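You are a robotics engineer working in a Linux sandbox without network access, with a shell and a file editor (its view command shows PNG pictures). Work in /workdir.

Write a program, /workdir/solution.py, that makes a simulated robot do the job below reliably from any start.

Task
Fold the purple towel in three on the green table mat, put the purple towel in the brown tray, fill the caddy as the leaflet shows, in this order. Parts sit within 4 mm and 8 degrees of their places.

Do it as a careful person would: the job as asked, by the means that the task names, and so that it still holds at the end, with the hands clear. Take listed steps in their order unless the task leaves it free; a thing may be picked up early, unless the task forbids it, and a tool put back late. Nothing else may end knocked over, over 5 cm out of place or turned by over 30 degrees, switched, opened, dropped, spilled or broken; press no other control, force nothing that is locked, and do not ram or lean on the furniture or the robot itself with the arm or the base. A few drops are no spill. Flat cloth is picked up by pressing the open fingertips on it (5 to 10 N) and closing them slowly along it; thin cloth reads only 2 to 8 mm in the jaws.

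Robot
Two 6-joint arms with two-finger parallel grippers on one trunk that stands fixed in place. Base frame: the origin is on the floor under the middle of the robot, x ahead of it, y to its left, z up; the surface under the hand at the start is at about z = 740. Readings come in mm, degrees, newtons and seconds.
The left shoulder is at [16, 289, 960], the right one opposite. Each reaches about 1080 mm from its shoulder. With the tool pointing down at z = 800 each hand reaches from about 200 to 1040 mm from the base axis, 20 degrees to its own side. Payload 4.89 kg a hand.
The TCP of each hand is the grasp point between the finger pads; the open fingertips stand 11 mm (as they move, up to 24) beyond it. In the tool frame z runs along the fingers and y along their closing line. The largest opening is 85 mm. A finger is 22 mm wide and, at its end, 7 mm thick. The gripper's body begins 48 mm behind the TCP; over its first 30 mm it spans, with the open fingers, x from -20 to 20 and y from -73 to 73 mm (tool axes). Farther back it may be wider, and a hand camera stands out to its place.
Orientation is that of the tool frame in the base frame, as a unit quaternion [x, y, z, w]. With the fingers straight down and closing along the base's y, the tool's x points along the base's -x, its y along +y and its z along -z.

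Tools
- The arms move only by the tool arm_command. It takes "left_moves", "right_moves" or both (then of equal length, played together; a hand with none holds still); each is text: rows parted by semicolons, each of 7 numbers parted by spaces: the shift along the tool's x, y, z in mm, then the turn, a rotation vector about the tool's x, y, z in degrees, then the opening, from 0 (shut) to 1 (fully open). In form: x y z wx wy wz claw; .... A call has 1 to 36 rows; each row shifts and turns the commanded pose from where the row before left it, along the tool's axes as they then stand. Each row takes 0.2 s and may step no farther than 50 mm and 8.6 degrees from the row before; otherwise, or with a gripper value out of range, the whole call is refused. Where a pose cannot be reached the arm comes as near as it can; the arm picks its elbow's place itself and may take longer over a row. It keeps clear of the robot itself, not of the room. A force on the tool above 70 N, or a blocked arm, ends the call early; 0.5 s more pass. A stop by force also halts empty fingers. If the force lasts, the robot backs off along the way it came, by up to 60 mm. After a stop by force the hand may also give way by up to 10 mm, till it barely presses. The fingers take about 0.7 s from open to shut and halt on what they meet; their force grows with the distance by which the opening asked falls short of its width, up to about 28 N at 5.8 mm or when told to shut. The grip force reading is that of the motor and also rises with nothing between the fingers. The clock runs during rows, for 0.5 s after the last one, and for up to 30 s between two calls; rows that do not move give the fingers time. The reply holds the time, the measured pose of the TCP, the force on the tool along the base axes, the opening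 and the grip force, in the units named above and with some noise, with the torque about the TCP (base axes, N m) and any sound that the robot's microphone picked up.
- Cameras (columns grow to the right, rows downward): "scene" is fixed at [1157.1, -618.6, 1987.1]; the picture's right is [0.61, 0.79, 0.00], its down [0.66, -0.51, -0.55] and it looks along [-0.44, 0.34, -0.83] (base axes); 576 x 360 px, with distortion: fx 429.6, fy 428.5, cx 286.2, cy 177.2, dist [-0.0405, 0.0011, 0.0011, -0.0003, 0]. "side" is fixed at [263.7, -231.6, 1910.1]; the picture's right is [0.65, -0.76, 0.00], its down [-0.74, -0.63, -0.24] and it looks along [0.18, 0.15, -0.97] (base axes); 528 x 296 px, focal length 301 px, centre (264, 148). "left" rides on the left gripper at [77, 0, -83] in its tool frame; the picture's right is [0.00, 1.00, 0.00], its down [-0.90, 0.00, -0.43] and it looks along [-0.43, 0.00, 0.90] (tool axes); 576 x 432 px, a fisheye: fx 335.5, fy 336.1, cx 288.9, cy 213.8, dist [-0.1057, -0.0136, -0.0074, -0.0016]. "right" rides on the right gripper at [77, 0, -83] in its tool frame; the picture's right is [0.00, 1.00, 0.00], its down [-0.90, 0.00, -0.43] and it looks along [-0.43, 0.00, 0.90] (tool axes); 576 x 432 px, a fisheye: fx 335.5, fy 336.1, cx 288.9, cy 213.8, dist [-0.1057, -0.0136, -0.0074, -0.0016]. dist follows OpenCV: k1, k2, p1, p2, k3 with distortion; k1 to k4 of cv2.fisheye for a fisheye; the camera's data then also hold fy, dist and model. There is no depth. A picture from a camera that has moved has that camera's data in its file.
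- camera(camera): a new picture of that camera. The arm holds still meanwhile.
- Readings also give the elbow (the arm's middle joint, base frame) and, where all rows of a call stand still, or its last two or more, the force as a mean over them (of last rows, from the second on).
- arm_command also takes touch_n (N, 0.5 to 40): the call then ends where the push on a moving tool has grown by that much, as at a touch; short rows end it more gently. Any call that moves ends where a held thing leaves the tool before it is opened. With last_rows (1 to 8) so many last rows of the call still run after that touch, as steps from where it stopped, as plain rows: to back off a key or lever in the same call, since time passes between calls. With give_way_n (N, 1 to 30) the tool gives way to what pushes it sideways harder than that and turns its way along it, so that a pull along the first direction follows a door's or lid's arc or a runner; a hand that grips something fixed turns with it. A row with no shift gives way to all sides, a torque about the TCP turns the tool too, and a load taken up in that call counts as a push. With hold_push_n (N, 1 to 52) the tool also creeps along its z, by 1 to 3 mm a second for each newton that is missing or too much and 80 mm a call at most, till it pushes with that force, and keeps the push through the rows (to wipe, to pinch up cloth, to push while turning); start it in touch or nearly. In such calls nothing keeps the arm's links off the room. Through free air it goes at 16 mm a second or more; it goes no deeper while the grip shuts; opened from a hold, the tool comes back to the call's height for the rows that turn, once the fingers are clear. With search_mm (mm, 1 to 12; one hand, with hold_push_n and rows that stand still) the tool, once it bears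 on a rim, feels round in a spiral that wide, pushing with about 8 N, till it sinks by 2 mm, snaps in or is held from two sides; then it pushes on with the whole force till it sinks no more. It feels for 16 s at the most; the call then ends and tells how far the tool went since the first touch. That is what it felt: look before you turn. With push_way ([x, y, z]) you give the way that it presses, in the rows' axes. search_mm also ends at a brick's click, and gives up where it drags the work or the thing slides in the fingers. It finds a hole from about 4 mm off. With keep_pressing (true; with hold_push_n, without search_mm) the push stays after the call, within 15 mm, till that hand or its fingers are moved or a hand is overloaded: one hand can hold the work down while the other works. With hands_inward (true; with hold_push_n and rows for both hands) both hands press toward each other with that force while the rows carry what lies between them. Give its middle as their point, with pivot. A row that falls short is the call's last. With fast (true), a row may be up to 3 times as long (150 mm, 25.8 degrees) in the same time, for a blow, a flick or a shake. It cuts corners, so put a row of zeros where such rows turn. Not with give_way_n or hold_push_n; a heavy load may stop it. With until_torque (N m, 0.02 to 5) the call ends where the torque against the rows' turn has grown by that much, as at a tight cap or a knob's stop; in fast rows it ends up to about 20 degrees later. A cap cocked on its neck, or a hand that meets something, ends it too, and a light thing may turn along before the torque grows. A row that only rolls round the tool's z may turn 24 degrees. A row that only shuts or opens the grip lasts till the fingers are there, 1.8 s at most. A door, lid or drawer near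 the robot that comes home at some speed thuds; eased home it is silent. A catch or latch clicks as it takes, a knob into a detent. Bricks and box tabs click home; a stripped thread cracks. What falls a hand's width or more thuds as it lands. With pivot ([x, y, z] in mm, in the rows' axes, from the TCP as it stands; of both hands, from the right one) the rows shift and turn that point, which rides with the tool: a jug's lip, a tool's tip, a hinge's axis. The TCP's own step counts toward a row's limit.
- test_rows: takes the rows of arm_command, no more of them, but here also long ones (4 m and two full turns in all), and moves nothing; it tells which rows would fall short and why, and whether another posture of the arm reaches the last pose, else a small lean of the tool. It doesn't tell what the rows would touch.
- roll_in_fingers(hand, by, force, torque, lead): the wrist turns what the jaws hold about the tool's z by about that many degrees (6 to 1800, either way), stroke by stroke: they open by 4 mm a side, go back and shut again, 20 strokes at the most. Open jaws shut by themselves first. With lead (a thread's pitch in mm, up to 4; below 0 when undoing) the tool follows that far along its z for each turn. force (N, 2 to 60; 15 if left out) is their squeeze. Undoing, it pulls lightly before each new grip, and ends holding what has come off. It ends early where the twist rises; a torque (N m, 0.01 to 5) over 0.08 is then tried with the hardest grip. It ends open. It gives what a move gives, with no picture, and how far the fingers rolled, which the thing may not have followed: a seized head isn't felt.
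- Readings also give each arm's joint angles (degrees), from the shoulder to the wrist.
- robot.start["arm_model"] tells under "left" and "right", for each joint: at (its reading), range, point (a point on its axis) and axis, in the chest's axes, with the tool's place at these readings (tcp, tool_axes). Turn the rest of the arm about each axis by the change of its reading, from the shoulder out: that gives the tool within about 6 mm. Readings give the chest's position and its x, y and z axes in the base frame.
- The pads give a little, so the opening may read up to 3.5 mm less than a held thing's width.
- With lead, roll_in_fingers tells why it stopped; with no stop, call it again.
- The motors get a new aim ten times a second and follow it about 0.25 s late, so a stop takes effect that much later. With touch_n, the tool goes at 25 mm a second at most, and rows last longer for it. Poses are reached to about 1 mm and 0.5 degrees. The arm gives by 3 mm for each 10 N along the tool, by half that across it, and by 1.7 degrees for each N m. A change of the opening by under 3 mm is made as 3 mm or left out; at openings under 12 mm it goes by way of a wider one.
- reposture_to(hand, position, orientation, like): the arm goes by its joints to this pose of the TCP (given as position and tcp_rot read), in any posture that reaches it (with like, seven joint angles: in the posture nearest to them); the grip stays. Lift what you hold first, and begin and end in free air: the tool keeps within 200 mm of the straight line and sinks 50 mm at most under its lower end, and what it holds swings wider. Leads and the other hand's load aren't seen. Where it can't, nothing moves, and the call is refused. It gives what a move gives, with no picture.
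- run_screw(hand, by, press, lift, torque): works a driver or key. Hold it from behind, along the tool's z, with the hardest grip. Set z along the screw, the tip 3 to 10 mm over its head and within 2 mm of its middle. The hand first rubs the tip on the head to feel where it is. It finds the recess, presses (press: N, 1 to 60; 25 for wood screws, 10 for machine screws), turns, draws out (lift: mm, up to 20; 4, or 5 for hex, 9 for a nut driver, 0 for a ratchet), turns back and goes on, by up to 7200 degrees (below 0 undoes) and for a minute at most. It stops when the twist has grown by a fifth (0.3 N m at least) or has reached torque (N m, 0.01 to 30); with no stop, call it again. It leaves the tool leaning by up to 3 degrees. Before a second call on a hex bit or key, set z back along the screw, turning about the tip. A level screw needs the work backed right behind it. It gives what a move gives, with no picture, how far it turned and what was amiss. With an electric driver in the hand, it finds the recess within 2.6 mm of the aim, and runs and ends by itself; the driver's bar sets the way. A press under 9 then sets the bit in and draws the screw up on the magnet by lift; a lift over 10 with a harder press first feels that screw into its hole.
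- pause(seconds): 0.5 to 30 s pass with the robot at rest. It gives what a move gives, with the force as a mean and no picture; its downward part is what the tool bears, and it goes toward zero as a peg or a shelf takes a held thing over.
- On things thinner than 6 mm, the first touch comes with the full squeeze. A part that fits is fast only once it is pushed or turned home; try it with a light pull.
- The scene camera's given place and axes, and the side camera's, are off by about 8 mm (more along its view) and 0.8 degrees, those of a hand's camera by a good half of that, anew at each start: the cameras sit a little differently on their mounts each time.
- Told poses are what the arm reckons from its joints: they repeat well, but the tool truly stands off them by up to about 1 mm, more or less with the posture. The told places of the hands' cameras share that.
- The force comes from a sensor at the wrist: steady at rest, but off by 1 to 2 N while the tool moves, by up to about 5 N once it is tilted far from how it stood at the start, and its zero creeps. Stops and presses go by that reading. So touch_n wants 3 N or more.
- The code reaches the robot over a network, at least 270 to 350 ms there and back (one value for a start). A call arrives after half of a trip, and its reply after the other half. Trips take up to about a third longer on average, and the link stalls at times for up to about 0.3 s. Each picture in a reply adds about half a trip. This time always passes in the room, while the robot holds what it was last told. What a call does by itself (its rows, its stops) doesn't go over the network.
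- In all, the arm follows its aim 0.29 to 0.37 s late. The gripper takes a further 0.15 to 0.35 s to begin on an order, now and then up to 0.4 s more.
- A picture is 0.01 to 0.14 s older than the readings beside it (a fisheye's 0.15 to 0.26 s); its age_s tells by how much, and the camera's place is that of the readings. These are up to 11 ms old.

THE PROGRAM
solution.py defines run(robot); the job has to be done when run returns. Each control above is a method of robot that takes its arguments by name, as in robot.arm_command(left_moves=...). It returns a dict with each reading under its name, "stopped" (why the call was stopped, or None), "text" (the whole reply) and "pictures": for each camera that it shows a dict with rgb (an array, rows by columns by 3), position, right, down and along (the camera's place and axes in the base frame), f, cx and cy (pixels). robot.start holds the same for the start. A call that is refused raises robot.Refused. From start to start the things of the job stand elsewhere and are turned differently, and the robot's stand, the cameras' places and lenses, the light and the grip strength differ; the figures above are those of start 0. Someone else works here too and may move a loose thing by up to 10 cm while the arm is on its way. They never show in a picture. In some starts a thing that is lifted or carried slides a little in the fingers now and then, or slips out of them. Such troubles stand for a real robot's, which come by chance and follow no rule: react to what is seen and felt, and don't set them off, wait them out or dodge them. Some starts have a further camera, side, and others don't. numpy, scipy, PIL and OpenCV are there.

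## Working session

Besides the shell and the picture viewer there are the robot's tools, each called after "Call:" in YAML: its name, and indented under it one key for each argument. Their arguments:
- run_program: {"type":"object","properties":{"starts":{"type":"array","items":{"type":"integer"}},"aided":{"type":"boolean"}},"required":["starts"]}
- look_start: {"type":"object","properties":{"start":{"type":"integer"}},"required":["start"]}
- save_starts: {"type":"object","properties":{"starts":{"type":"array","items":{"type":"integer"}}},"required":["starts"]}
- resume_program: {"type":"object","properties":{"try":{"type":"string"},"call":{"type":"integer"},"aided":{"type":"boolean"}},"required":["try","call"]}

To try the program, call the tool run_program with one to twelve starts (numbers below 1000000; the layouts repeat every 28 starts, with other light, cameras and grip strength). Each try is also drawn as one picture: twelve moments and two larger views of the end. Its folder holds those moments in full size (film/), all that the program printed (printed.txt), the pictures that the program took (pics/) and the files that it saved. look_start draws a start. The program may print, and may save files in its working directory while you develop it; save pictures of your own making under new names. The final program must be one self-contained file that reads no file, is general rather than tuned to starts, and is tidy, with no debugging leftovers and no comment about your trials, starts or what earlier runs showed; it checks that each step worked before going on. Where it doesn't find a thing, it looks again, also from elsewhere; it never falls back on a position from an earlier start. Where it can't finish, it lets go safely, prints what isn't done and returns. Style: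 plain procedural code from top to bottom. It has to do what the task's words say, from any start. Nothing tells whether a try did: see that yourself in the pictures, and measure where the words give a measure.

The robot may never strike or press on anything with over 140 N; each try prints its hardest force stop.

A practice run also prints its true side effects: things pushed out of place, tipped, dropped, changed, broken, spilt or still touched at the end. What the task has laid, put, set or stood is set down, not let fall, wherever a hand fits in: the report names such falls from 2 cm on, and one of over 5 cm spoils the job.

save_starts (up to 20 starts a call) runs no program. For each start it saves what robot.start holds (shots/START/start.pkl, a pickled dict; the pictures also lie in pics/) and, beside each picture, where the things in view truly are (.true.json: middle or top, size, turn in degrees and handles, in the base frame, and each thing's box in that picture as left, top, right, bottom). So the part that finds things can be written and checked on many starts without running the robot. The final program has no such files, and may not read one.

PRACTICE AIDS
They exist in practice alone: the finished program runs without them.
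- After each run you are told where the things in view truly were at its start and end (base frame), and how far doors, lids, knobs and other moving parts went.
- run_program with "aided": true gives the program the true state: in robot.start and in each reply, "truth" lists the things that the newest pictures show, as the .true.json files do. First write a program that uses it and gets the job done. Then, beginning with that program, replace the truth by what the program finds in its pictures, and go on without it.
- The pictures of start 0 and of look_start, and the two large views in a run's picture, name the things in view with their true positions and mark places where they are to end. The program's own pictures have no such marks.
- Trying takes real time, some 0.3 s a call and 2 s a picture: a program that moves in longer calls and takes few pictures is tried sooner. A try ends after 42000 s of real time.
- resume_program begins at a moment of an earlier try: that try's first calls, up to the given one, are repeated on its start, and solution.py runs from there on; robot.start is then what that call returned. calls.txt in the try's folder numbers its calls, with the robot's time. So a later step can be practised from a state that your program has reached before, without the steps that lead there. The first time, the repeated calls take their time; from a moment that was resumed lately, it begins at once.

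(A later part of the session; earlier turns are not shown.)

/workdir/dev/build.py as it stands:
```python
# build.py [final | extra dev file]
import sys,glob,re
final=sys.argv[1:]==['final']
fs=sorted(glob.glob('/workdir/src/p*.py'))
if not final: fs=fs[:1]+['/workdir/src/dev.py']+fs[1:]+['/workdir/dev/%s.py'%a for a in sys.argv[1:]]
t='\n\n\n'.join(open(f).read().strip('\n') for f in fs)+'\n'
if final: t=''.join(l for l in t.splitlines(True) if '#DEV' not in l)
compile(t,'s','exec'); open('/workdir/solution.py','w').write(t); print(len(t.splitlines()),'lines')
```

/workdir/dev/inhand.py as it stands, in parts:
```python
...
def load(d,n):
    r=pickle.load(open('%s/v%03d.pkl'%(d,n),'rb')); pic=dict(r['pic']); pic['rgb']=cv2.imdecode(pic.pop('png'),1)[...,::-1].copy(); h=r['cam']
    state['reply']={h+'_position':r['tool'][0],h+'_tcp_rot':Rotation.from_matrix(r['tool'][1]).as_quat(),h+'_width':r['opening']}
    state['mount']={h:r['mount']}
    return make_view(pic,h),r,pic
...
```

Call:
run_program:
  starts: [500002,500017,500020,500008,500005]
  aided: true

```text
start 500002: the program ran to its end; ended at 612 s after 290 calls; force stops 0; side effects: none; picture: runs/070_start500002/film.png
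truly, at the start (base frame, mm): purple towel middle [605.0, -209.0, 743.0], its own corners [[449.0, -433.0, 744.0], [747.0, -436.0, 743.0], [755.0, 6.0, 745.0], [457.0, 9.0, 743.0]], 100% lying open; green table mat top [605.0, -210.0, 740.0], turned -90.0 degrees; tray top [602.0, -614.0, 745.0], turned -103.0 degrees; white soap caddy middle [715.0, 124.0, 759.0], turned 169.0 degrees; slatted drainer middle [529.0, 227.0, 756.0], turned -74.0 degrees; pink soap middle [511.0, 109.0, 757.0], turned 172.0 degrees; small orange bottle middle [596.0, 89.0, 784.0], turned -74.0 degrees; small green bottle middle [632.0, -19.0, 781.0], turned -116.0 degrees; small blue bottle middle [445.0, 50.0, 776.0], turned -146.0 degrees; caddy board middle [638.0, 141.0, 744.0], turned -91.0 degrees; brown tray middle [602.0, -614.0, 754.0], turned -103.0 degrees; green linen box middle [733.0, 324.0, 775.0], turned -88.0 degrees
truly, at the end (base frame, mm): purple towel middle [605.0, -209.0, 743.0], its own corners [[449.0, -433.0, 744.0], [747.0, -436.0, 743.0], [755.0, 6.0, 745.0], [457.0, 9.0, 743.0]], 100% lying open; green table mat top [605.0, -210.0, 740.0], turned -90.0 degrees; tray top [602.0, -614.0, 745.0], turned -103.0 degrees; white soap caddy middle [715.0, 123.0, 759.0], turned 169.0 degrees; slatted drainer middle [720.0, 147.0, 765.0], turned -11.0 degrees; pink soap middle [720.0, 147.0, 782.0], turned -11.0 degrees; small orange bottle middle [752.0, 80.0, 793.0], turned -68.0 degrees; small green bottle middle [708.0, 89.0, 793.0], turned -113.0 degrees; small blue bottle middle [664.0, 98.0, 793.0], turned -144.0 degrees; caddy board middle [638.0, 141.0, 744.0], turned -91.0 degrees; green linen box middle [778.0, 325.0, 775.0], turned -76.0 degrees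; brown tray middle [602.0, -614.0, 754.0], turned -103.0 degrees; leaflet middle [977.0, -141.0, 873.0], turned -88.0 degrees

start 500017: the program ran to its end; ended at 524 s after 239 calls; force stops 0; side effects: none; picture: runs/070_start500017/film.png
truly, at the start (base frame, mm): purple towel middle [555.0, -159.0, 743.0], its own corners [[399.0, -383.0, 744.0], [697.0, -386.0, 743.0], [705.0, 56.0, 745.0], [407.0, 59.0, 743.0]], 100% lying open; green table mat top [555.0, -160.0, 740.0], turned -90.0 degrees; tray top [568.0, -557.0, 745.0], turned -76.0 degrees; white soap caddy middle [695.0, 164.0, 759.0], turned 159.0 degrees; slatted drainer middle [422.0, 225.0, 756.0], turned -90.0 degrees; pink soap middle [570.0, 28.0, 755.0], turned -143.0 degrees; small orange bottle middle [430.0, 27.0, 781.0], turned -56.0 degrees; small green bottle middle [466.0, 148.0, 784.0], turned 159.0 degrees; small blue bottle middle [493.0, 213.0, 784.0], turned 127.0 degrees; caddy board middle [540.0, 185.0, 744.0], turned -90.0 degrees; green linen box middle [710.0, 370.0, 775.0], turned -90.0 degrees; brown tray middle [568.0, -557.0, 754.0], turned -76.0 degrees; leaflet middle [905.0, 1.0, 873.0], turned -91.0 degrees
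truly, at the end (base frame, mm): purple towel middle [555.0, -159.0, 743.0], its own corners [[399.0, -383.0, 744.0], [697.0, -386.0, 743.0], [705.0, 56.0, 745.0], [407.0, 59.0, 743.0]], 100% lying open; green table mat top [555.0, -160.0, 740.0], turned -90.0 degrees; tray top [568.0, -557.0, 745.0], turned -76.0 degrees; white soap caddy middle [695.0, 164.0, 759.0], turned 159.0 degrees; slatted drainer middle [705.0, 187.0, 765.0], turned -21.0 degrees; pink soap middle [704.0, 187.0, 782.0], turned 159.0 degrees; small orange bottle middle [724.0, 116.0, 793.0], turned -51.0 degrees; small green bottle middle [683.0, 132.0, 793.0], turned 167.0 degrees; small blue bottle middle [640.0, 149.0, 793.0], turned 120.0 degrees; caddy board middle [540.0, 185.0, 744.0], turned -90.0 degrees; green linen box middle [710.0, 370.0, 775.0], turned -90.0 degrees; leaflet middle [905.0, 1.0, 873.0], turned -91.0 degrees; brown tray middle [568.0, -557.0, 754.0], turned -76.0 degrees

start 500020: the program ran to its end; ended at 577 s after 269 calls; force stops 0; side effects: none; picture: runs/070_start500020/film.png
truly, at the start (base frame, mm): purple towel middle [555.0, -109.0, 743.0], its own corners [[399.0, -333.0, 744.0], [697.0, -336.0, 743.0], [705.0, 106.0, 745.0], [407.0, 109.0, 743.0]], 100% lying open; green table mat top [555.0, -110.0, 740.0], turned -90.0 degrees; tray top [555.0, -534.0, 745.0], turned -90.0 degrees; white soap caddy middle [675.0, 139.0, 759.0], turned 95.0 degrees; slatted drainer middle [444.0, 261.0, 756.0], turned -47.0 degrees; pink soap middle [559.0, 150.0, 757.0], turned -58.0 degrees; small orange bottle middle [545.0, 83.0, 781.0], turned 148.0 degrees; small green bottle middle [417.0, 76.0, 781.0], turned -10.0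 degrees; small blue bottle middle [525.0, 337.0, 776.0], turned 104.0 degrees; caddy board middle [587.0, 211.0, 744.0], turned -90.0 degrees; brown tray middle [555.0, -534.0, 754.0], turned -90.0 degrees; green linen box middle [678.0, 402.0, 775.0], turned -95.0 degrees
truly, at the end (base frame, mm): purple towel middle [555.0, -109.0, 743.0], its own corners [[399.0, -333.0, 744.0], [697.0, -336.0, 743.0], [705.0, 106.0, 745.0], [406.0, 109.0, 743.0]], 100% lying open; green table mat top [555.0, -110.0, 740.0], turned -90.0 degrees; tray top [555.0, -534.0, 745.0], turned -90.0 degrees; white soap caddy middle [676.0, 139.0, 759.0], turned 95.0 degrees; slatted drainer middle [701.0, 141.0, 765.0], turned 95.0 degrees; pink soap middle [700.0, 140.0, 782.0], turned -85.0 degrees; small orange bottle middle [645.0, 92.0, 793.0], turned 93.0 degrees; small green bottle middle [641.0, 136.0, 793.0], turned -3.0 degrees; small blue bottle middle [639.0, 182.0, 793.0], turned 47.0 degrees; caddy board middle [587.0, 211.0, 744.0], turned -90.0 degrees; brown tray middle [555.0, -534.0, 754.0], turned -90.0 degrees; leaflet middle [919.0, -10.0, 873.0], turned -93.0 degrees; green linen box middle [678.0, 402.0, 775.0], turned -95.0 degrees; banded pack of pillowcases middle [478.0, -886.0, 967.0], turned 179.0 degrees; banded pack of pillowcases middle [478.0, -886.0, 932.0], turned -178.0 degrees; banded pack of pillowcases middle [478.0, -886.0, 897.0], turned -178.0 degrees

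start 500008: the program ran to its end; ended at 499 s after 239 calls; force stops 0; side effects: none; picture: runs/070_start500008/film.png
truly, at the start (base frame, mm): purple towel middle [555.0, -109.0, 743.0], its own corners [[399.0, -333.0, 744.0], [697.0, -336.0, 743.0], [705.0, 106.0, 745.0], [407.0, 109.0, 743.0]], 100% lying open; green table mat top [555.0, -110.0, 740.0], turned -90.0 degrees; tray top [562.0, -470.0, 745.0], turned -86.0 degrees; white soap caddy middle [695.0, 214.0, 759.0], turned -88.0 degrees; slatted drainer middle [376.0, 289.0, 755.0], turned 36.0 degrees; pink soap middle [559.0, 204.0, 757.0], turned 165.0 degrees; small orange bottle middle [484.0, 82.0, 781.0], turned -62.0 degrees; small green bottle middle [562.0, 88.0, 781.0], turned -98.0 degrees; small blue bottle middle [568.0, 313.0, 784.0], turned -35.0 degrees; caddy board middle [540.0, 235.0, 744.0], turned -90.0 degrees; green linen box middle [710.0, 420.0, 775.0], turned -90.0 degrees; leaflet middle [922.0, 57.0, 873.0], turned -75.0 degrees; brown tray middle [562.0, -470.0, 754.0], turned -86.0 degrees
truly, at the end (base frame, mm): purple towel middle [555.0, -109.0, 743.0], its own corners [[399.0, -333.0, 744.0], [697.0, -336.0, 743.0], [705.0, 106.0, 745.0], [407.0, 109.0, 743.0]], 100% lying open; green table mat top [555.0, -110.0, 740.0], turned -90.0 degrees; tray top [562.0, -470.0, 745.0], turned -86.0 degrees; white soap caddy middle [695.0, 214.0, 759.0], turned -88.0 degrees; slatted drainer middle [437.0, 272.0, 756.0], turned -59.0 degrees; pink soap middle [553.0, 178.0, 766.0], turned 0.0 degrees; small orange bottle middle [484.0, 82.0, 781.0], turned -62.0 degrees; small green bottle middle [562.0, 88.0, 781.0], turned -98.0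 degrees; small blue bottle middle [462.0, 170.0, 784.0], turned -35.0 degrees; caddy board middle [540.0, 235.0, 744.0], turned -90.0 degrees; brown tray middle [562.0, -470.0, 754.0], turned -86.0 degrees; green linen box middle [710.0, 420.0, 775.0], turned -90.0 degrees; banded pack of pillowcases middle [478.0, -886.0, 967.0], turned 179.0 degrees; banded pack of pillowcases middle [478.0, -886.0, 932.0], turned -178.0 degrees; banded pack of pillowcases middle [477.0, -886.0, 897.0], turned -178.0 degrees
the drainer does not sit in its place

start 500005: the program ran to its end; ended at 644 s after 297 calls; force stops 0; side effects: none; picture: runs/070_start500005/film.png
truly, at the start (base frame, mm): purple towel middle [505.0, -259.0, 743.0], its own corners [[349.0, -483.0, 744.0], [647.0, -486.0, 743.0], [655.0, -44.0, 745.0], [357.0, -41.0, 743.0]], 100% lying open; green table mat top [505.0, -260.0, 740.0], turned -90.0 degrees; tray top [506.0, -647.0, 745.0], turned -94.0 degrees; white soap caddy middle [623.0, 44.0, 759.0], turned -151.0 degrees; slatted drainer middle [337.0, 150.0, 755.0], turned -64.0 degrees; pink soap middle [361.0, -9.0, 756.0], turned -79.0 degrees; small orange bottle middle [485.0, 66.0, 784.0], turned 16.0 degrees; small green bottle middle [453.0, -68.0, 757.0], turned -16.0 degrees; small blue bottle middle [355.0, 56.0, 784.0], turned -67.0 degrees; caddy board middle [491.0, 78.0, 744.0], turned -94.0 degrees; green linen box middle [660.0, 270.0, 775.0], turned -90.0 degrees; leaflet middle [866.0, -149.0, 873.0], turned -80.0 degrees; brown tray middle [506.0, -647.0, 754.0], turned -94.0 degrees
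truly, at the end (base frame, mm): purple towel middle [505.0, -259.0, 743.0], its own corners [[349.0, -483.0, 744.0], [647.0, -486.0, 743.0], [655.0, -44.0, 745.0], [357.0, -41.0, 743.0]], 100% lying open; green table mat top [505.0, -260.0, 740.0], turned -90.0 degrees; tray top [506.0, -647.0, 745.0], turned -94.0 degrees; white soap caddy middle [624.0, 43.0, 759.0], turned -151.0 degrees; slatted drainer middle [612.0, 63.0, 765.0], turned 30.0 degrees; pink soap middle [610.0, 64.0, 782.0], turned -151.0 degrees; small orange bottle middle [680.0, 35.0, 793.0], turned 45.0 degrees; small green bottle middle [641.0, 13.0, 793.0], turned 101.0 degrees; small blue bottle middle [602.0, -9.0, 793.0], turned -36.0 degrees; caddy board middle [491.0, 78.0, 744.0], turned -94.0 degrees; green linen box middle [660.0, 270.0, 775.0], turned -90.0 degrees; leaflet middle [866.0, -149.0, 873.0], turned -80.0 degrees; brown tray middle [506.0, -647.0, 754.0], turned -94.0 degrees
spoil failed soap TypeError('cannot unpack non-iterable NoneType object')
```

```bash
cd /workdir && python3 dev/build.py
```

```text
1700 lines
```

Call:
run_program:
  starts: [500031,500022,500028,500056]
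  aided: true

```text
start 500031: the program ran to its end; ended at 700 s after 377 calls; force stops 0; side effects: none; picture: runs/071_start500031/film.png
truly, at the start (base frame, mm): purple towel middle [555.0, -159.0, 743.0], its own corners [[399.0, -383.0, 744.0], [697.0, -386.0, 743.0], [705.0, 56.0, 745.0], [407.0, 59.0, 743.0]], 100% lying open; green table mat top [555.0, -160.0, 740.0], turned -90.0 degrees; tray top [545.0, -574.0, 745.0], turned -96.0 degrees; white soap caddy middle [688.0, 199.0, 759.0], turned 37.0 degrees; slatted drainer middle [395.0, 196.0, 756.0], turned -4.0 degrees; pink soap middle [422.0, 130.0, 757.0], turned 0.0 degrees; small orange bottle middle [439.0, 47.0, 781.0], turned -119.0 degrees; small green bottle middle [608.0, 26.0, 781.0], turned 111.0 degrees; small blue bottle middle [335.0, 267.0, 753.0], turned 88.0 degrees; green linen box middle [710.0, 370.0, 775.0], turned -90.0 degrees; caddy board middle [540.0, 185.0, 744.0], turned -90.0 degrees; brown tray middle [545.0, -574.0, 754.0], turned -96.0 degrees; leaflet middle [926.0, -65.0, 873.0], turned -97.0 degrees
truly, at the end (base frame, mm): purple towel middle [542.0, -572.0, 758.0], its own corners [[396.0, -496.0, 748.0], [681.0, -539.0, 786.0], [669.0, -652.0, 756.0], [405.0, -604.0, 754.0]], 30% lying open; green table mat top [555.0, -160.0, 740.0], turned -90.0 degrees; tray top [545.0, -574.0, 745.0], turned -96.0 degrees; white soap caddy middle [687.0, 200.0, 759.0], turned 37.0 degrees; slatted drainer middle [701.0, 180.0, 765.0], turned 37.0 degrees; pink soap middle [703.0, 181.0, 782.0], turned 37.0 degrees; small orange bottle middle [631.0, 200.0, 793.0], turned -69.0 degrees; small green bottle middle [667.0, 227.0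, 793.0], turned 116.0 degrees; small blue bottle middle [702.0, 254.0, 793.0], turned -61.0 degrees; brown tray middle [545.0, -574.0, 754.0], turned -96.0 degrees; green linen box middle [710.0, 370.0, 775.0], turned -90.0 degrees; caddy board middle [540.0, 185.0, 744.0], turned -90.0 degrees
Done: the towel lies folded in the tray and the caddy is filled.

start 500022: the program ran to its end; ended at 280 s after 139 calls; force stops 0; side effects: none; picture: runs/071_start500022/film.png
truly, at the start (base frame, mm): purple towel middle [455.0, -259.0, 743.0], its own corners [[299.0, -483.0, 744.0], [597.0, -486.0, 743.0], [605.0, -44.0, 745.0], [307.0, -41.0, 743.0]], 100% lying open; green table mat top [455.0, -260.0, 740.0], turned -90.0 degrees; tray top [459.0, -665.0, 745.0], turned -104.0 degrees; white soap caddy middle [557.0, 11.0, 759.0], turned -86.0 degrees; slatted drainer middle [356.0, 166.0, 756.0], turned 17.0 degrees; pink soap middle [351.0, -58.0, 755.0], turned -148.0 degrees; small orange bottle middle [455.0, -47.0, 781.0], turned -158.0 degrees; small green bottle middle [325.0, 10.0, 784.0], turned -95.0 degrees; small blue bottle middle [525.0, 132.0, 784.0], turned 57.0 degrees; brown tray middle [459.0, -665.0, 754.0], turned -104.0 degrees; caddy board middle [440.0, 85.0, 744.0], turned -90.0 degrees
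truly, at the end (base frame, mm): purple towel middle [453.0, -349.0, 744.0], its own corners [[301.0, -503.0, 743.0], [578.0, -571.0, 743.0], [605.0, -144.0, 744.0], [306.0, -141.0, 743.0]], 92% lying open; green table mat top [455.0, -260.0, 740.0], turned -90.0 degrees; tray top [459.0, -665.0, 745.0], turned -104.0 degrees; white soap caddy middle [557.0, 11.0, 759.0], turned -86.0 degrees; slatted drainer middle [356.0, 166.0, 756.0], turned 17.0 degrees; pink soap middle [351.0, -156.0, 755.0], turned -147.0 degrees; small orange bottle middle [440.0, 20.0, 784.0], turned -144.0 degrees; small green bottle middle [325.0, 10.0, 784.0], turned -95.0 degrees; small blue bottle middle [525.0, 132.0, 784.0], turned 57.0 degrees; brown tray middle [459.0, -665.0, 754.0], turned -104.0 degrees; green linen box middle [611.0, 267.0, 775.0], turned -87.0 degrees
Stopped because the soap was not found. Not done: fold the towel, put it in the tray, fill the caddy.

start 500028: the program ran to its end; ended at 534 s after 252 calls; force stops 0; side effects: none; picture: runs/071_start500028/film.png
truly, at the start (base frame, mm): purple towel middle [455.0, -109.0, 743.0], its own corners [[299.0, -333.0, 744.0], [597.0, -336.0, 743.0], [605.0, 106.0, 745.0], [307.0, 109.0, 743.0]], 100% lying open; green table mat top [455.0, -110.0, 740.0], turned -90.0 degrees; tray top [467.0, -512.0, 745.0], turned -85.0 degrees; white soap caddy middle [556.0, 181.0, 759.0], turned 33.0 degrees; slatted drainer middle [390.0, 312.0, 756.0], turned -46.0 degrees; pink soap middle [311.0, 112.0, 756.0], turned -124.0 degrees; small orange bottle middle [401.0, 86.0, 781.0], turned -176.0 degrees; small green bottle middle [407.0, 228.0, 784.0], turned -164.0 degrees; small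 blue bottle middle [466.0, 313.0, 784.0], turned 79.0 degrees; green linen box middle [610.0, 420.0, 775.0], turned -90.0 degrees; caddy board middle [434.0, 234.0, 744.0], turned -88.0 degrees; leaflet middle [826.0, -37.0, 873.0], turned -97.0 degrees; brown tray middle [467.0, -512.0, 754.0], turned -85.0 degrees
truly, at the end (base frame, mm): purple towel middle [461.0, -514.0, 758.0], its own corners [[306.0, -473.0, 748.0], [599.0, -438.0, 771.0], [607.0, -552.0, 756.0], [330.0, -569.0, 749.0]], 32% lying open; green table mat top [455.0, -110.0, 740.0], turned -90.0 degrees; tray top [467.0, -512.0, 745.0], turned -85.0 degrees; white soap caddy middle [556.0, 181.0, 759.0], turned 33.0 degrees; slatted drainer middle [571.0, 160.0, 765.0], turned 33.0 degrees; pink soap middle [570.0, 160.0, 782.0], turned -147.0 degrees; small orange bottle middle [501.0, 185.0, 793.0], turned -156.0 degrees; small green bottle middle [538.0, 209.0, 793.0], turned -160.0 degrees; small blue bottle middle [577.0, 233.0, 793.0], turned 116.0 degrees; brown tray middle [467.0, -512.0, 754.0], turned -85.0 degrees; green linen box middle [610.0, 420.0, 775.0], turned -90.0 degrees; caddy board middle [434.0, 234.0, 744.0], turned -88.0 degrees; banded pack of pillowcases middle [378.0, -886.0, 967.0], turned 179.0 degrees; banded pack of pillowcases middle [378.0, -886.0, 932.0], turned -178.0 degrees; banded pack of pillowcases middle [377.0, -886.0, 897.0], turned -178.0 degrees; teal t-shirt middle [790.0, -613.0, 770.0], its own corners (two of the hem, then the upper outer ends) [[736.0, -629.0, 741.0], [748.0, -567.0, 741.0], [772.0, -517.0, 741.0], [835.0, -631.0, 741.0]], the middle of its top edge [778.0, -562.0, 773.0], 21% lying open
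Done: the towel lies folded in the tray and the caddy is filled.

start 500056: the program ran to its end; ended at 547 s after 255 calls; force stops 0; side effects: none; picture: runs/071_start500056/film.png
truly, at the start (base frame, mm): purple towel middle [455.0, -109.0, 743.0], its own corners [[299.0, -333.0, 744.0], [597.0, -336.0, 743.0], [605.0, 106.0, 745.0], [307.0, 109.0, 743.0]], 100% lying open; green table mat top [455.0, -110.0, 740.0], turned -90.0 degrees; tray top [467.0, -511.0, 745.0], turned -85.0 degrees; white soap caddy middle [556.0, 181.0, 759.0], turned 33.0 degrees; slatted drainer middle [390.0, 312.0, 756.0], turned -46.0 degrees; pink soap middle [311.0, 112.0, 756.0], turned -124.0 degrees; small orange bottle middle [401.0, 86.0, 781.0], turned -176.0 degrees; small green bottle middle [407.0, 228.0, 784.0], turned -164.0 degrees; small blue bottle middle [466.0, 313.0, 784.0], turned 79.0 degrees; green linen box middle [610.0, 420.0, 775.0], turned -90.0 degrees; brown tray middle [467.0, -511.0, 754.0], turned -85.0 degrees; leaflet middle [826.0, -36.0, 873.0], turned -97.0 degrees; caddy board middle [434.0, 234.0, 744.0], turned -88.0 degrees; teal t-shirt middle [790.0, -613.0, 770.0], its own corners (two of the hem, then the upper outer ends) [[736.0, -629.0, 741.0], [749.0, -566.0, 741.0], [772.0, -517.0, 741.0], [835.0, -630.0, 741.0]], the middle of its top edge [778.0, -562.0, 773.0], 21% lying open
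truly, at the end (base frame, mm): purple towel middle [466.0, -508.0, 758.0], its own corners [[307.0, -463.0, 748.0], [600.0, -424.0, 778.0], [608.0, -556.0, 756.0], [331.0, -567.0, 751.0]], 32% lying open; green table mat top [455.0, -110.0, 740.0], turned -90.0 degrees; tray top [467.0, -511.0, 745.0], turned -85.0 degrees; white soap caddy middle [556.0, 181.0, 759.0], turned 33.0 degrees; slatted drainer middle [569.0, 160.0, 765.0], turned 33.0 degrees; pink soap middle [569.0, 160.0, 782.0], turned -148.0 degrees; small orange bottle middle [500.0, 186.0, 793.0], turned -143.0 degrees; small green bottle middle [538.0, 210.0, 793.0], turned -160.0 degrees; small blue bottle middle [575.0, 234.0, 793.0], turned 112.0 degrees; brown tray middle [467.0, -511.0, 754.0], turned -85.0 degrees; green linen box middle [610.0, 420.0, 775.0], turned -90.0 degrees; caddy board middle [434.0, 234.0, 744.0], turned -88.0 degrees; banded pack of pillowcases middle [378.0, -886.0, 967.0], turned 179.0 degrees; banded pack of pillowcases middle [378.0, -886.0, 932.0], turned -178.0 degrees; banded pack of pillowcases middle [378.0, -886.0, 897.0], turned -178.0 degrees; teal t-shirt middle [790.0, -613.0, 770.0], its own corners (two of the hem, then the upper outer ends) [[736.0, -629.0, 741.0], [749.0, -566.0, 741.0], [772.0, -517.0, 741.0], [835.0, -630.0, 741.0]], the middle of its top edge [778.0, -562.0, 773.0], 21% lying open
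Done: the towel lies folded in the tray and the caddy is filled.
```

```bash
cd /workdir && grep -v "^   t=" runs/071_start500022/log.txt | cut -c1-200 | grep -v calibrate | head -60; echo; sed -n '/SPOILT/,$p' runs/070_start500008/log.txt | grep -v "^   t=" | cut -c1-200 | head -50
```

```text
   view 1 right [0.3, 0.42, 0.39, 0.3, 0.5, 0.46]
   view 2 left [0.0]
TOWEL seen [ 456.8 -261.9] yaw -1.29 [312.6 453.1] fill 0.93
TOWEL true [[299, -483, 744], [597, -486, 743], [605, -44, 745], [307, -41, 743]] hull [[307, -41], [299, -483], [597, -486], [605, -44]] 745.0 1.0
   view 3 right [0.37, 0.33, 0.33, 0.35, 0.34, 0.32]
   detect tray [(0.85, 1.0), (0.85, 1.0), (0.86, 1.0), (0.85, 1.0)]
   found tray [ 451.4 -670.8  754. ] tilt 0.01 yaw 166.3 ERR [-7.6 -5.8 -0. ] dtilt 0.01 dyaw 0.3
   view 4 left [0.0]
   view 5 left [0.0]
   view 6 left [0.01]
   detect caddy [(0.35, 1.0), (0.44, 0.94), (0.29, 0.93), (0.47, 0.93)]
   NOT FOUND caddy [557.0, 11.0, 759.0]
   detect caddy [(0.78, 1.0), (0.36, 0.99), (0.23, 0.97), (0.31, 0.91)]
   found caddy [558.1   9.6 759.1] tilt 1.31 yaw -85.89 ERR [ 1.1 -1.4  0.1] dtilt 1.31 dyaw 0.11
   view 7 left [0.0]
   view 8 left [0.0]
mount [-1.57, -1.07, -6.04, 0.16, 0.25, -0.0]
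   found caddy [556.8  11.2 759.8] tilt 0.87 yaw -85.48 ERR [-0.2  0.2  0.8] dtilt 0.87 dyaw 0.52
   detect drainer [(0.91, 1.0), (0.91, 0.99), (0.61, 0.93), (0.65, 0.9), (0.77, 1.0), (0.65, 0.85), (0.72, 0.81), (0.73, 0.81)]
   found drainer [356.5 164.1 757.5] tilt 3.8 yaw 17.44 ERR [ 0.5 -1.9  1.5] dtilt 3.8 dyaw 0.44
   detect soap [(0.61, 1.0), (0.61, 0.77), (0.3, 0.68), (0.34, 1.0), (0.31, 0.86), (0.52, 0.84), (0.37, 0.83)]
   NOT FOUND soap [351.0, -58.0, 755.0]
   detect green [(0.79, 1.0), (0.47, 1.0), (0.21, 1.0), (0.4, 0.99), (0.26, 0.96)]
   found green [324.7   9.7 783.4] tilt 0.3 yaw 74.98 ERR [-0.3 -0.3 -0.6] dtilt 0.3 dyaw 0
   detect blue [(0.66, 1.0), (0.25, 1.0), (0.16, 0.75), (0.16, 0.74), (0.12, 0.74)]
   found blue [524.3 132.1 784.8] tilt 0.17 yaw -2.71 ERR [-0.7  0.1  0.8] dtilt 0.17 dyaw 0
   detect orange [(0.92, 1.0), (0.92, 0.7), (0.92, 0.7), (0.31, 0.62), (0.45, 1.0), (0.35, 1.0), (0.28, 0.98), (0.34, 0.98)]
   found orange [454.8 -46.8 782.4] tilt 0.85 yaw -0.97 ERR [-0.2  0.2  1.4] dtilt 0.85 dyaw 0
   detect board [(0.71, 1.0), (0.71, 0.8), (0.71, 0.61)]
   found board [439.5  84.9 744.2] tilt 0.04 yaw 0.23 ERR [-0.5 -0.1  0.2] dtilt 0.04 dyaw 0.23
   view 9 left [0.0]
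   detect box []
   NOT FOUND box [611.0, 267.0, 775.0]
   detect soap [(0.04, 1.0), (0.35, 0.89), (0.08, 0.87), (0.21, 0.8), (0.1, 1.0), (0.39, 0.99), (0.24, 0.93), (0.11, 0.84)]
   NOT FOUND soap [351.0, -58.0, 755.0]
CLEAR ['orange']
PICK orange left (np.float64(8.122765950555763), array([-0., -0., -1.]), np.float64(-15.965425618052953), (26, 48))
   view 10 left [0.0]
   view 11 left [0.0]
   detect orange [(0.81, 1.0), (0.16, 0.83), (0.16, 1.0), (0.14, 1.0), (0.23, 0.99), (0.12, 0.91), (0.81, 0.95)]
   found orange [454.8 -46.7 781.3] tilt 0.49 yaw 15.6 ERR [-0.2  0.3  0.3] dtilt 0.49 dyaw 0
   view 12 left [0.0]
   last look 0.88 [-0.2  0.4  0. ]
PLACE orange False [439.8  19.9 748.1] [ 0.  0. -1.] 0.15
   view 13 left [0.0]
   in hand 0.82 [-0.1 -0.  -0. ] [-0.  -0.6  0. ]
   felt orange [438.9  19.8 811.6] tilt 0.24 yaw 30.31 ERR [-0.1  0.8  0.6] dtilt -0.76 dyaw 0
   seen orange [438.6  19.8 811.6] tilt 0.35 yaw 30.31 ERR [-0.4  0.8  0.6] dtilt -0.65 dyaw 0
   set down True 0.57
CLEAR []
   view 14 right [0.47, 0.47, 0.4, 0.36, 0.35, 0.42]
   view 15 left [0.05]
TOWEL seen [ 455.5 -260.3] yaw -1.0 [311.3 450.7] fill 0.93
TOWEL true [[299, -483, 744], [597, -486, 743], [605, -44, 745], [307, -41, 743]] hull [[307, -41], [299, -483], [597, -486], [605, -44]] 745.0 1.0
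SLIDE -1 100 46.65 146.65
   view 16 right [0.15, 0.14, 0.01]
   changed area 0.0
   view 17 right [0.48, 0.32, 0.34, 0.34, 0.34, 0.43]
   view 18 left [0.0]
TOWEL seen [ 454.7 -350.8] yaw -1.43 [309.4 439.1] fill 0.87

SPOILT
   view 26 left [0.0]
   view 27 left [0.01]
   caddy again 0.97 [ 0.3  0.2 -0. ]
   found caddy [694.8 213.7 758.9] tilt 8.26 yaw -87.94 ERR [-0.2 -0.3 -0.1] dtilt 0.26 dyaw 0.06
PICK drainer left (np.float64(36.86907306698272), array([ 0.4, -0.6, -0.7]), np.float64(120.86341333728406), (52, 74))
   view 28 left [0.01]
   view 29 left [0.0]
   detect drainer [(0.65, 1.0), (0.61, 0.98), (0.68, 0.98), (0.54, 0.96), (0.97, 1.0), (0.86, 0.99), (0.85, 0.93), (0.69, 0.78), (0.96, 0.95)]
   found drainer [438.  272.3 754.8] tilt 179.55 yaw 120.64 ERR [ 1.   0.3 -1.2] dtilt -0.45 dyaw -0.36
GRASP FAILED False 74.1
PICK drainer left (np.float64(116.82255013387513), array([ 0.3, -0.6, -0.7]), np.float64(120.28187667343906), (52, 74))
   view 30 left [0.0]
   view 31 left [0.0]
   detect drainer [(0.69, 1.0), (0.65, 0.99), (0.55, 0.95), (0.53, 0.95), (0.98, 1.0), (0.87, 0.99), (0.87, 0.92), (0.98, 0.89), (0.97, 0.95)]
   found drainer [437.9 272.1 755.1] tilt 179.42 yaw 120.79 ERR [ 0.9  0.1 -0.9] dtilt -0.58 dyaw -0.21
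GRASP FAILED False 74.1
PICK drainer left (np.float64(196.82749548632597), array([ 0.4, -0.6, -0.7]), np.float64(120.34369357907453), (52, 74))
   view 32 left [0.0]
   view 33 left [0.0]
   detect drainer [(0.59, 1.0), (0.55, 0.98), (0.65, 0.97), (0.49, 0.96), (0.99, 1.0), (0.85, 0.99), (0.86, 0.91), (0.99, 0.89), (0.98, 0.95)]
   found drainer [437.7 272.1 754.8] tilt 179.11 yaw 120.75 ERR [ 0.7  0.1 -1.2] dtilt -0.89 dyaw -0.25
GRASP FAILED False 74.1
PICK drainer left (np.float64(276.85236809585547), array([ 0.3, -0.6, -0.7]), np.float64(120.65460119819336), (52, 74))
   view 34 left [0.01]
   view 35 left [0.0]
   detect drainer [(0.65, 1.0), (0.6, 0.96), (0.55, 0.95), (0.55, 0.94), (0.99, 1.0), (0.87, 0.99), (0.87, 0.92), (0.99, 0.9), (0.99, 0.95)]
   found drainer [437.7 272.  755. ] tilt 179.6 yaw 120.73 ERR [ 0.7  0.  -1. ] dtilt -0.4 dyaw -0.27
GRASP FAILED False 74.1
PICK drainer left (np.float64(356.87318540789875), array([ 0.3, -0.6, -0.7]), np.float64(120.91481759873413), (52, 74))
   view 36 left [0.0]
   view 37 left [0.0]
   detect drainer [(0.66, 1.0), (0.69, 0.97), (0.55, 0.95), (0.61, 0.94), (0.98, 1.0), (0.86, 0.99), (0.87, 0.93), (0.7, 0.77), (0.99, 0.95)]
   found drainer [437.8 272.1 754.5] tilt 179.79 yaw 120.7 ERR [ 0.8  0.1 -1.5] dtilt -0.21 dyaw -0.3
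GRASP FAILED False 74.4
PICK drainer left (np.float64(436.84136772741186), array([ 0.3, -0.6, -0.7]), np.float64(120.51709659264849), (52, 74))
   view 38 left [0.0]
   view 39 left [0.0]
   detect drainer [(0.59, 1.0), (0.56, 0.99), (0.65, 0.98), (0.52, 0.97), (0.98, 1.0), (0.85, 0.98), (0.86, 0.92), (0.7, 0.77), (0.98, 0.95)]
   found drainer [437.7 272.1 754.6] tilt 179.53 yaw 120.75 ERR [ 0.7  0.1 -1.4] dtilt -0.47 dyaw -0.25
GRASP FAILED False 74.4
PICK drainer left (np.float64(516.8657100492572), array([ 0.3, -0.6, -0.7]), np.float64(120.82137561571608), (52, 74))
   view 40 left [0.01]
   view 41 left [0.0]
   detect drainer [(0.65, 1.0), (0.68, 0.99), (0.55, 0.99), (0.6, 0.97), (0.99, 1.0), (0.87, 0.99), (0.87, 0.93), (0.99, 0.9), (0.99, 0.95)]
   found drainer [437.6 272.3 754.4] tilt 179.85 yaw 120.74 ERR [ 0.6  0.3 -1.6] dtilt -0.15 dyaw -0.26
GRASP FAILED False 74.4
PICK drainer left (np.float64(596.8545126572758), array([ 0.3, -0.6, -0.7]), np.float64(120.68140821594734), (52, 74))
   view 42 left [0.01]
   view 43 left [0.0]
```

```bash
cd /workdir && python3 - <<'E'
import pickle,glob
last=None
for f in sorted(glob.glob('runs/070_start500002/v*.pkl')):
    d=pickle.load(open(f,'rb')); b=d['truth'].get('green linen box'); c=b and (b['centre'],b['yaw'])
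    if c!=last: print(f,c, d['things'].get('box',[None])[0]); last=c
E
grep -n "view\|PICK\|PLACE\|SPOIL" runs/070_start500002/log.txt | cut -c1-150 | head -70
```

```text
runs/070_start500002/v001.pkl ([733.0, 324.0, 775.0], -88.0) None
runs/070_start500002/v013.pkl ([741.0, 325.0, 775.0], -87.0) None
runs/070_start500002/v030.pkl ([753.0, 327.0, 775.0], -86.0) None
runs/070_start500002/v033.pkl ([778.0, 325.0, 775.0], -76.0) None
4:   view 1 left [0.04]
6:   view 2 left [0.0]
8:   view 3 left [0.04]
12:   view 4 left [0.0]
14:   view 5 left [0.03]
30:   view 6 left [0.0]
33:PICK drainer left (np.float64(25.753540649952118), array([ 0.2, -0.7, -0.6]), np.float64(106.91925812440148), (52, 74))
35:   view 7 left [0.03]
37:   view 8 left [0.01]
42:   view 9 left [0.03]
46:SPOIL drainer 0 [546.4 201.4 789. ]
53:PICK drainer left (np.float64(21.18637441271059), array([-0. , -0.6, -0.8]), np.float64(-89.82968015888243), (52, 74))
55:   view 10 left [0.04]
57:   view 11 left [0.05]
62:   view 12 left [0.04]
66:SPOIL drainer 1 [547.3 297.4 756. ]
74:   view 13 left [0.03]
76:   view 14 left [0.05]
79:PICK soap left (np.float64(24.969889633993755), array([-0.1, -0.8, -0.6]), np.float64(82.12362042492192), (56, 78))
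81:   view 15 left [0.07]
83:   view 16 left [0.03]
88:   view 17 left [0.06]
92:SPOIL soap 0 [528.4 172.4 766. ]
100:   view 18 left [0.05]
102:   view 19 left [0.09]
105:SPOILT
107:   view 20 left [0.05]
109:   view 21 left [0.08]
112:PICK drainer left (np.float64(26.733564065888984), array([ 0.4, -0.7, -0.6]), np.float64(119.16955082361234), (52, 74))
114:   view 22 left [0.05]
116:   view 23 left [0.0]
121:   view 24 left [0.18, 0.0]
125:PLACE drainer False [551.3 290.4 781. ] [-0.3  0.6 -0.8] 120.0
127:   view 25 left [0.0]
136:PICK drainer left (np.float64(18.819638796656033), array([ 0.3, -0.6, -0.8]), np.float64(-60.24548495820043), (52, 74))
138:   view 26 left [0.01]
140:   view 27 left [0.08]
145:   view 28 left [0.03]
149:PLACE drainer False [560.3 297.3 740. ] [-0.4  0.7 -0.6] -60.0
151:   view 29 left [0.0]
160:PICK drainer left (np.float64(18.78604743393827), array([ 0., -0., -1.]), np.float64(-59.825592924228346), (52, 74))
162:   view 30 left [0.02]
164:   view 31 left [0.05]
169:   view 32 left [0.0]
173:PLACE drainer True [718.8 147.7 756.4] [ 0.  0. -1.] -11.02
175:   view 33 left [0.03]
187:   view 34 left [0.01]
189:   view 35 left [0.03]
194:PICK soap left (np.float64(20.838497928931186), array([ 0.6,  0.3, -0.8]), np.float64(30.48122411163983), (56, 78))
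196:   view 36 left [0.11, 0.07]
198:   view 37 left [0.0]
203:   view 38 left [0.04]
207:PICK soap left (np.float64(27.166682454605212), array([-0.6, -0.3, -0.8]), np.float64(-149.58353068256514), (56, 78))
209:   view 39 left [0.04]
211:   view 40 left [0.01]
216:   view 41 left [0.03]
220:PICK soap left (np.float64(100.8206489484229), array([ 0.6,  0.3, -0.8]), np.float64(30.258111855286163), (56, 78))
222:   view 42 left [0.05]
224:   view 43 left [0.05]
229:   view 44 left [0.0]
233:PICK soap left (np.float64(107.16736143508746), array([-0.6, -0.3, -0.8]), np.float64(-149.59201793859324), (56, 78))
235:   view 45 left [0.14, 0.03]
237:   view 46 left [0.03]
242:   view 47 left [0.02]
246:PICK soap left (np.float64(180.81071749478545), array([ 0.6,  0.3, -0.8]), np.float64(30.13396868481821), (56, 78))
248:   view 48 left [0.04]
250:   view 49 left [0.04]
255:   view 50 left [0.01]
259:PICK soap left (np.float64(187.1805537415789), array([-0.6, -0.3, -0.8]), np.float64(-149.75692176973632), (56, 78))
261:   view 51 left [0.04]
```

```bash
cd /workdir && for f in runs/06[2-9]*/log.txt runs/07*/log.txt; do echo "$(dirname $f | cut -d/ -f2) $(grep -A1 'detect box' $f | head -2 | tr -d '\n' | tr -s ' ' | cut -c1-170)"; done; sed -n '/SPOILT/,$p' runs/070_start500008/log.txt | sed -n 8,24p | cut -c1-260; sed -n 194,207p runs/070_start500002/log.txt | cut -c1-260
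```

```text
067_start500002  detect box [(0.34, 1.0), (0.36, 0.95), (0.32, 0.87), (0.41, 0.84)] found box [727.4 318.3 775. ] tilt 0.0 yaw 2.08 ERR [-5.6 -5.7 -0. ] dtilt 0.0 dyaw 0.08
067_start500004  detect box [(0.47, 1.0), (0.47, 0.65)] found box [692.4 369.4 775. ] tilt 0.0 yaw 1.0 ERR [ 4.4 -3.6 -0. ] dtilt 0.0 dyaw 0.0
067_start500039  detect box [(0.77, 1.0), (0.74, 1.0), (0.81, 1.0), (0.75, 1.0)] found box [556.3 370.2 775. ] tilt 0.03 yaw 177.52 ERR [-2.7 -0.8 -0. ] dtilt 0.03 dyaw -0.48
067_start500075  detect box [(0.56, 1.0), (0.57, 1.0), (0.73, 1.0), (0.48, 1.0)] found box [713.6 319.2 775. ] tilt 0.01 yaw 179.79 ERR [ 3.6 -0.8 -0. ] dtilt 0.01 dyaw -0.21
068_start500002  detect box [(0.39, 1.0), (0.36, 0.89), (0.4, 0.81), (0.42, 0.76)] found box [727.2 322. 775. ] tilt 0.0 yaw 1.85 ERR [-5.8 -2. -0. ] dtilt 0.0 dyaw -0.15
068_start500008  detect box [(0.45, 1.0), (0.48, 1.0), (0.56, 1.0), (0.5, 1.0)] found box [706.7 417.5 775. ] tilt 0.01 yaw -1.87 ERR [-3.3 -2.5 -0. ] dtilt 0.01 dyaw -1.87
068_start500012  detect box [(0.38, 1.0), (0.5, 0.99), (0.38, 0.99), (0.65, 0.92)] found box [633.4 424.2 775. ] tilt 0.01 yaw 3.02 ERR [-0.6 0.2 0. ] dtilt 0.01 dyaw 0.02
068_start500017  detect box [(0.67, 1.0), (0.66, 1.0), (0.63, 1.0), (0.6, 1.0)] found box [710.2 369.5 775. ] tilt 0.01 yaw 3.65 ERR [ 0.2 -0.5 -0. ] dtilt 0.01 dyaw 3.65
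068_start500020  detect box [(0.46, 1.0), (0.38, 0.99), (0.46, 0.9), (0.46, 0.88)] found box [672.9 398.7 775. ] tilt 0.0 yaw 175.04 ERR [-5.1 -3.3 -0. ] dtilt 0.0 dyaw 0.04
069_start1175  detect box [(0.86, 1.0), (0.85, 1.0), (0.66, 1.0), (0.85, 1.0)] found box [548.8 424.7 775. ] tilt 0.0 yaw 2.01 ERR [1.8 0.7 0. ] dtilt 0.0 dyaw 0.01
069_start1347  detect box [(0.53, 1.0), (0.5, 1.0), (0.57, 1.0), (0.75, 1.0)] found box [671.4 259.6 775. ] tilt 0.04 yaw -0.02 ERR [ 5.4 -1.4 -0. ] dtilt 0.04 dyaw -0.02
069_start1438  detect box [(0.44, 1.0), (0.54, 1.0), (0.49, 1.0), (0.47, 1.0)] found box [693.1 380.9 775. ] tilt 0.01 yaw 0.24 ERR [ 0.1 4.9 -0. ] dtilt 0.01 dyaw 0.24
069_start500004  detect box [(0.47, 1.0), (0.47, 0.66), (0.47, 0.65)] found box [692.5 369.2 775. ] tilt 0.0 yaw 1.0 ERR [ 4.5 -3.8 -0. ] dtilt 0.0 dyaw 0.0
069_start500019  detect box [(0.96, 1.0), (0.96, 1.0), (0.64, 1.0), (0.78, 1.0)] found box [710.4 319.4 775. ] tilt 0.02 yaw -0.29 ERR [ 0.4 -0.6 -0. ] dtilt 0.02 dyaw -0.29
069_start500022  detect box [(0.13, 1.0), (0.06, 0.87), (0.18, 0.79), (0.07, 0.77)] NOT FOUND box [611.0, 267.0, 775.0]
069_start500031  detect box [(0.17, 1.0), (0.1, 1.0), (0.1, 0.95), (0.05, 0.93)] NOT FOUND box [710.0, 370.0, 775.0]
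069_start500075  detect box [(0.55, 1.0), (0.57, 1.0), (0.55, 1.0), (0.57, 1.0)] found box [709.6 324.5 775. ] tilt 0.01 yaw 0.21 ERR [-0.4 4.5 -0. ] dtilt 0.01 dyaw 0.21
070_start500002  detect box [(0.39, 1.0), (0.3, 0.92), (0.4, 0.84), (0.4, 0.81)] NOT FOUND box [733.0, 324.0, 775.0]
070_start500005  detect box [(0.64, 1.0), (0.55, 1.0), (0.45, 1.0), (0.43, 1.0)] found box [660.3 269. 775. ] tilt 0.01 yaw 3.44 ERR [ 0.3 -1. -0. ] dtilt 0.01 dyaw 3.44
070_start500008  detect box [(0.53, 1.0), (0.52, 1.0), (0.55, 1.0), (0.49, 1.0)] found box [711.7 419.5 775. ] tilt 0.0 yaw 3.81 ERR [ 1.7 -0.5 -0. ] dtilt 0.0 dyaw 3.81
070_start500017  detect box [(0.6, 1.0), (0.62, 1.0), (0.47, 1.0), (0.62, 1.0)] found box [710. 374.3 775. ] tilt 0.02 yaw 0.29 ERR [ 0. 4.3 -0. ] dtilt 0.02 dyaw 0.29
070_start500020  detect box [(0.44, 1.0), (0.44, 0.96), (0.37, 0.9), (0.37, 0.85)] found box [673.2 398.9 775. ] tilt 0.0 yaw 175.05 ERR [-4.8 -3.1 -0. ] dtilt 0.0 dyaw 0.05
071_start500022  detect box [] NOT FOUND box [611.0, 267.0, 775.0]
071_start500028  detect box [(0.6, 1.0), (0.61, 1.0), (0.52, 1.0), (0.54, 1.0)] found box [610.4 417. 775. ] tilt 0.01 yaw -178.81 ERR [ 0.4 -3. -0. ] dtilt 0.01 dyaw 1.19
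071_start500031  detect box [(0.59, 1.0), (0.58, 1.0), (0.59, 1.0), (0.58, 1.0)] found box [710.2 366. 775. ] tilt 0.02 yaw 0.03 ERR [ 0.2 -4. -0. ] dtilt 0.02 dyaw 0.03
071_start500056  detect box [(0.55, 1.0), (0.52, 1.0), (0.76, 1.0), (0.76, 1.0)] found box [614.2 420.8 775. ] tilt 0.01 yaw -179.81 ERR [4.2 0.8 0. ] dtilt 0.01 dyaw 0.19
PICK drainer left (np.float64(36.86907306698272), array([ 0.4, -0.6, -0.7]), np.float64(120.86341333728406), (52, 74))
   t=223.1 l [388.1 356.9 875.1] e [0.8 1.  0.1] F [-0.1 -0.6 -0.5] w 85.2   
   view 28 left [0.01]
   t=226.0 l [429.3 287.  874.8] e [ 0.1  1.  -0.2] F [-0.3  0.2  0.5] w 85.2   
   view 29 left [0.0]
   detect drainer [(0.65, 1.0), (0.61, 0.98), (0.68, 0.98), (0.54, 0.96), (0.97, 1.0), (0.86, 0.99), (0.85, 0.93), (0.69, 0.78), (0.96, 0.95)]
   found drainer [438.  272.3 754.8] tilt 179.55 yaw 120.64 ERR [ 1.   0.3 -1.2] dtilt -0.45 dyaw -0.36
   t=230.3 l [384.8 361.5 874.9] e [ 0.6  0.1 -0.1] F [-0.7 -0.7 -0.6] w 74.1   
   t=231.9 l [398.4 339.5 845.6] e [-16.5  29.   37. ] F [-0.5 -0.7 -0.4] w 74.1  the arm was blocked or fell short ["left hand out of reach, approached as far as the arm can: row 3 (row 3: the arm would meet the robot's body; short by 5.0 mm and 0.0 degrees)"
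GRASP FAILED False 74.1
   t=236.2 l [373.8 378.9 897.9] e [-0.4 -0.3 -0. ] F [-0.9 -0.8 -1.5] w 74.1   
PICK drainer left (np.float64(116.82255013387513), array([ 0.3, -0.6, -0.7]), np.float64(120.28187667343906), (52, 74))
   t=238.3 l [387.9 357.1 874.8] e [ 0.   0.3 -0.2] F [-1.  -0.1 -0.4] w 85.2   
   view 30 left [0.0]
   t=241.2 l [429.4 286.4 875.3] e [-0.2 -0.1  0.3] F [-0.5 -0.2  0.5] w 85.2   
   view 31 left [0.0]
   detect drainer [(0.69, 1.0), (0.65, 0.99), (0.55, 0.95), (0.53, 0.95), (0.98, 1.0), (0.87, 0.99), (0.87, 0.92), (0.98, 0.89), (0.97, 0.95)]
PICK soap left (np.float64(20.838497928931186), array([ 0.6,  0.3, -0.8]), np.float64(30.48122411163983), (56, 78))
   t=299.2 l [603.  216.  874.8] e [ 0.3  1.  -0.2] F [ 0.9  1.9 -1. ] w 85.1   
   view 36 left [0.11, 0.07]
   t=302.6 l [540.  179.2 875.1] e [0.7 1.3 0.1] F [-0.1 -0.3  0.3] w 85.1   
   view 37 left [0.0]
   detect soap [(0.38, 1.0), (0.25, 0.64), (0.89, 1.0), (0.9, 0.85), (0.9, 0.75), (0.9, 0.95)]
   found soap [520.7 167.8 766.1] tilt 90.71 yaw 120.4 ERR [-0.3 -0.2  0.1] dtilt 0.71 dyaw 0.4
   t=305.5 l [439.9 122.5 875.1] e [0.2 2.3 0.1] F [-0.9 -0.6  1.4] w 78.1   
   t=307.7 l [489.2 149.9 806. ] e [ 1.1  1.2 -0.3] F [-1.2 -1.1  1.3] w 78.1   
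   view 38 left [0.04]
   last look 0.54 [-4.8 -1.   0. ]
GRASP FAILED False 78.1
   t=312.6 l [439.2 121.8 875.1] e [-0.8  0.   0.1] F [-1.1 -0.7  0.8] w 78.1   
PICK soap left (np.float64(27.166682454605212), array([-0.6, -0.3, -0.8]), np.float64(-149.58353068256514), (56, 78))
```

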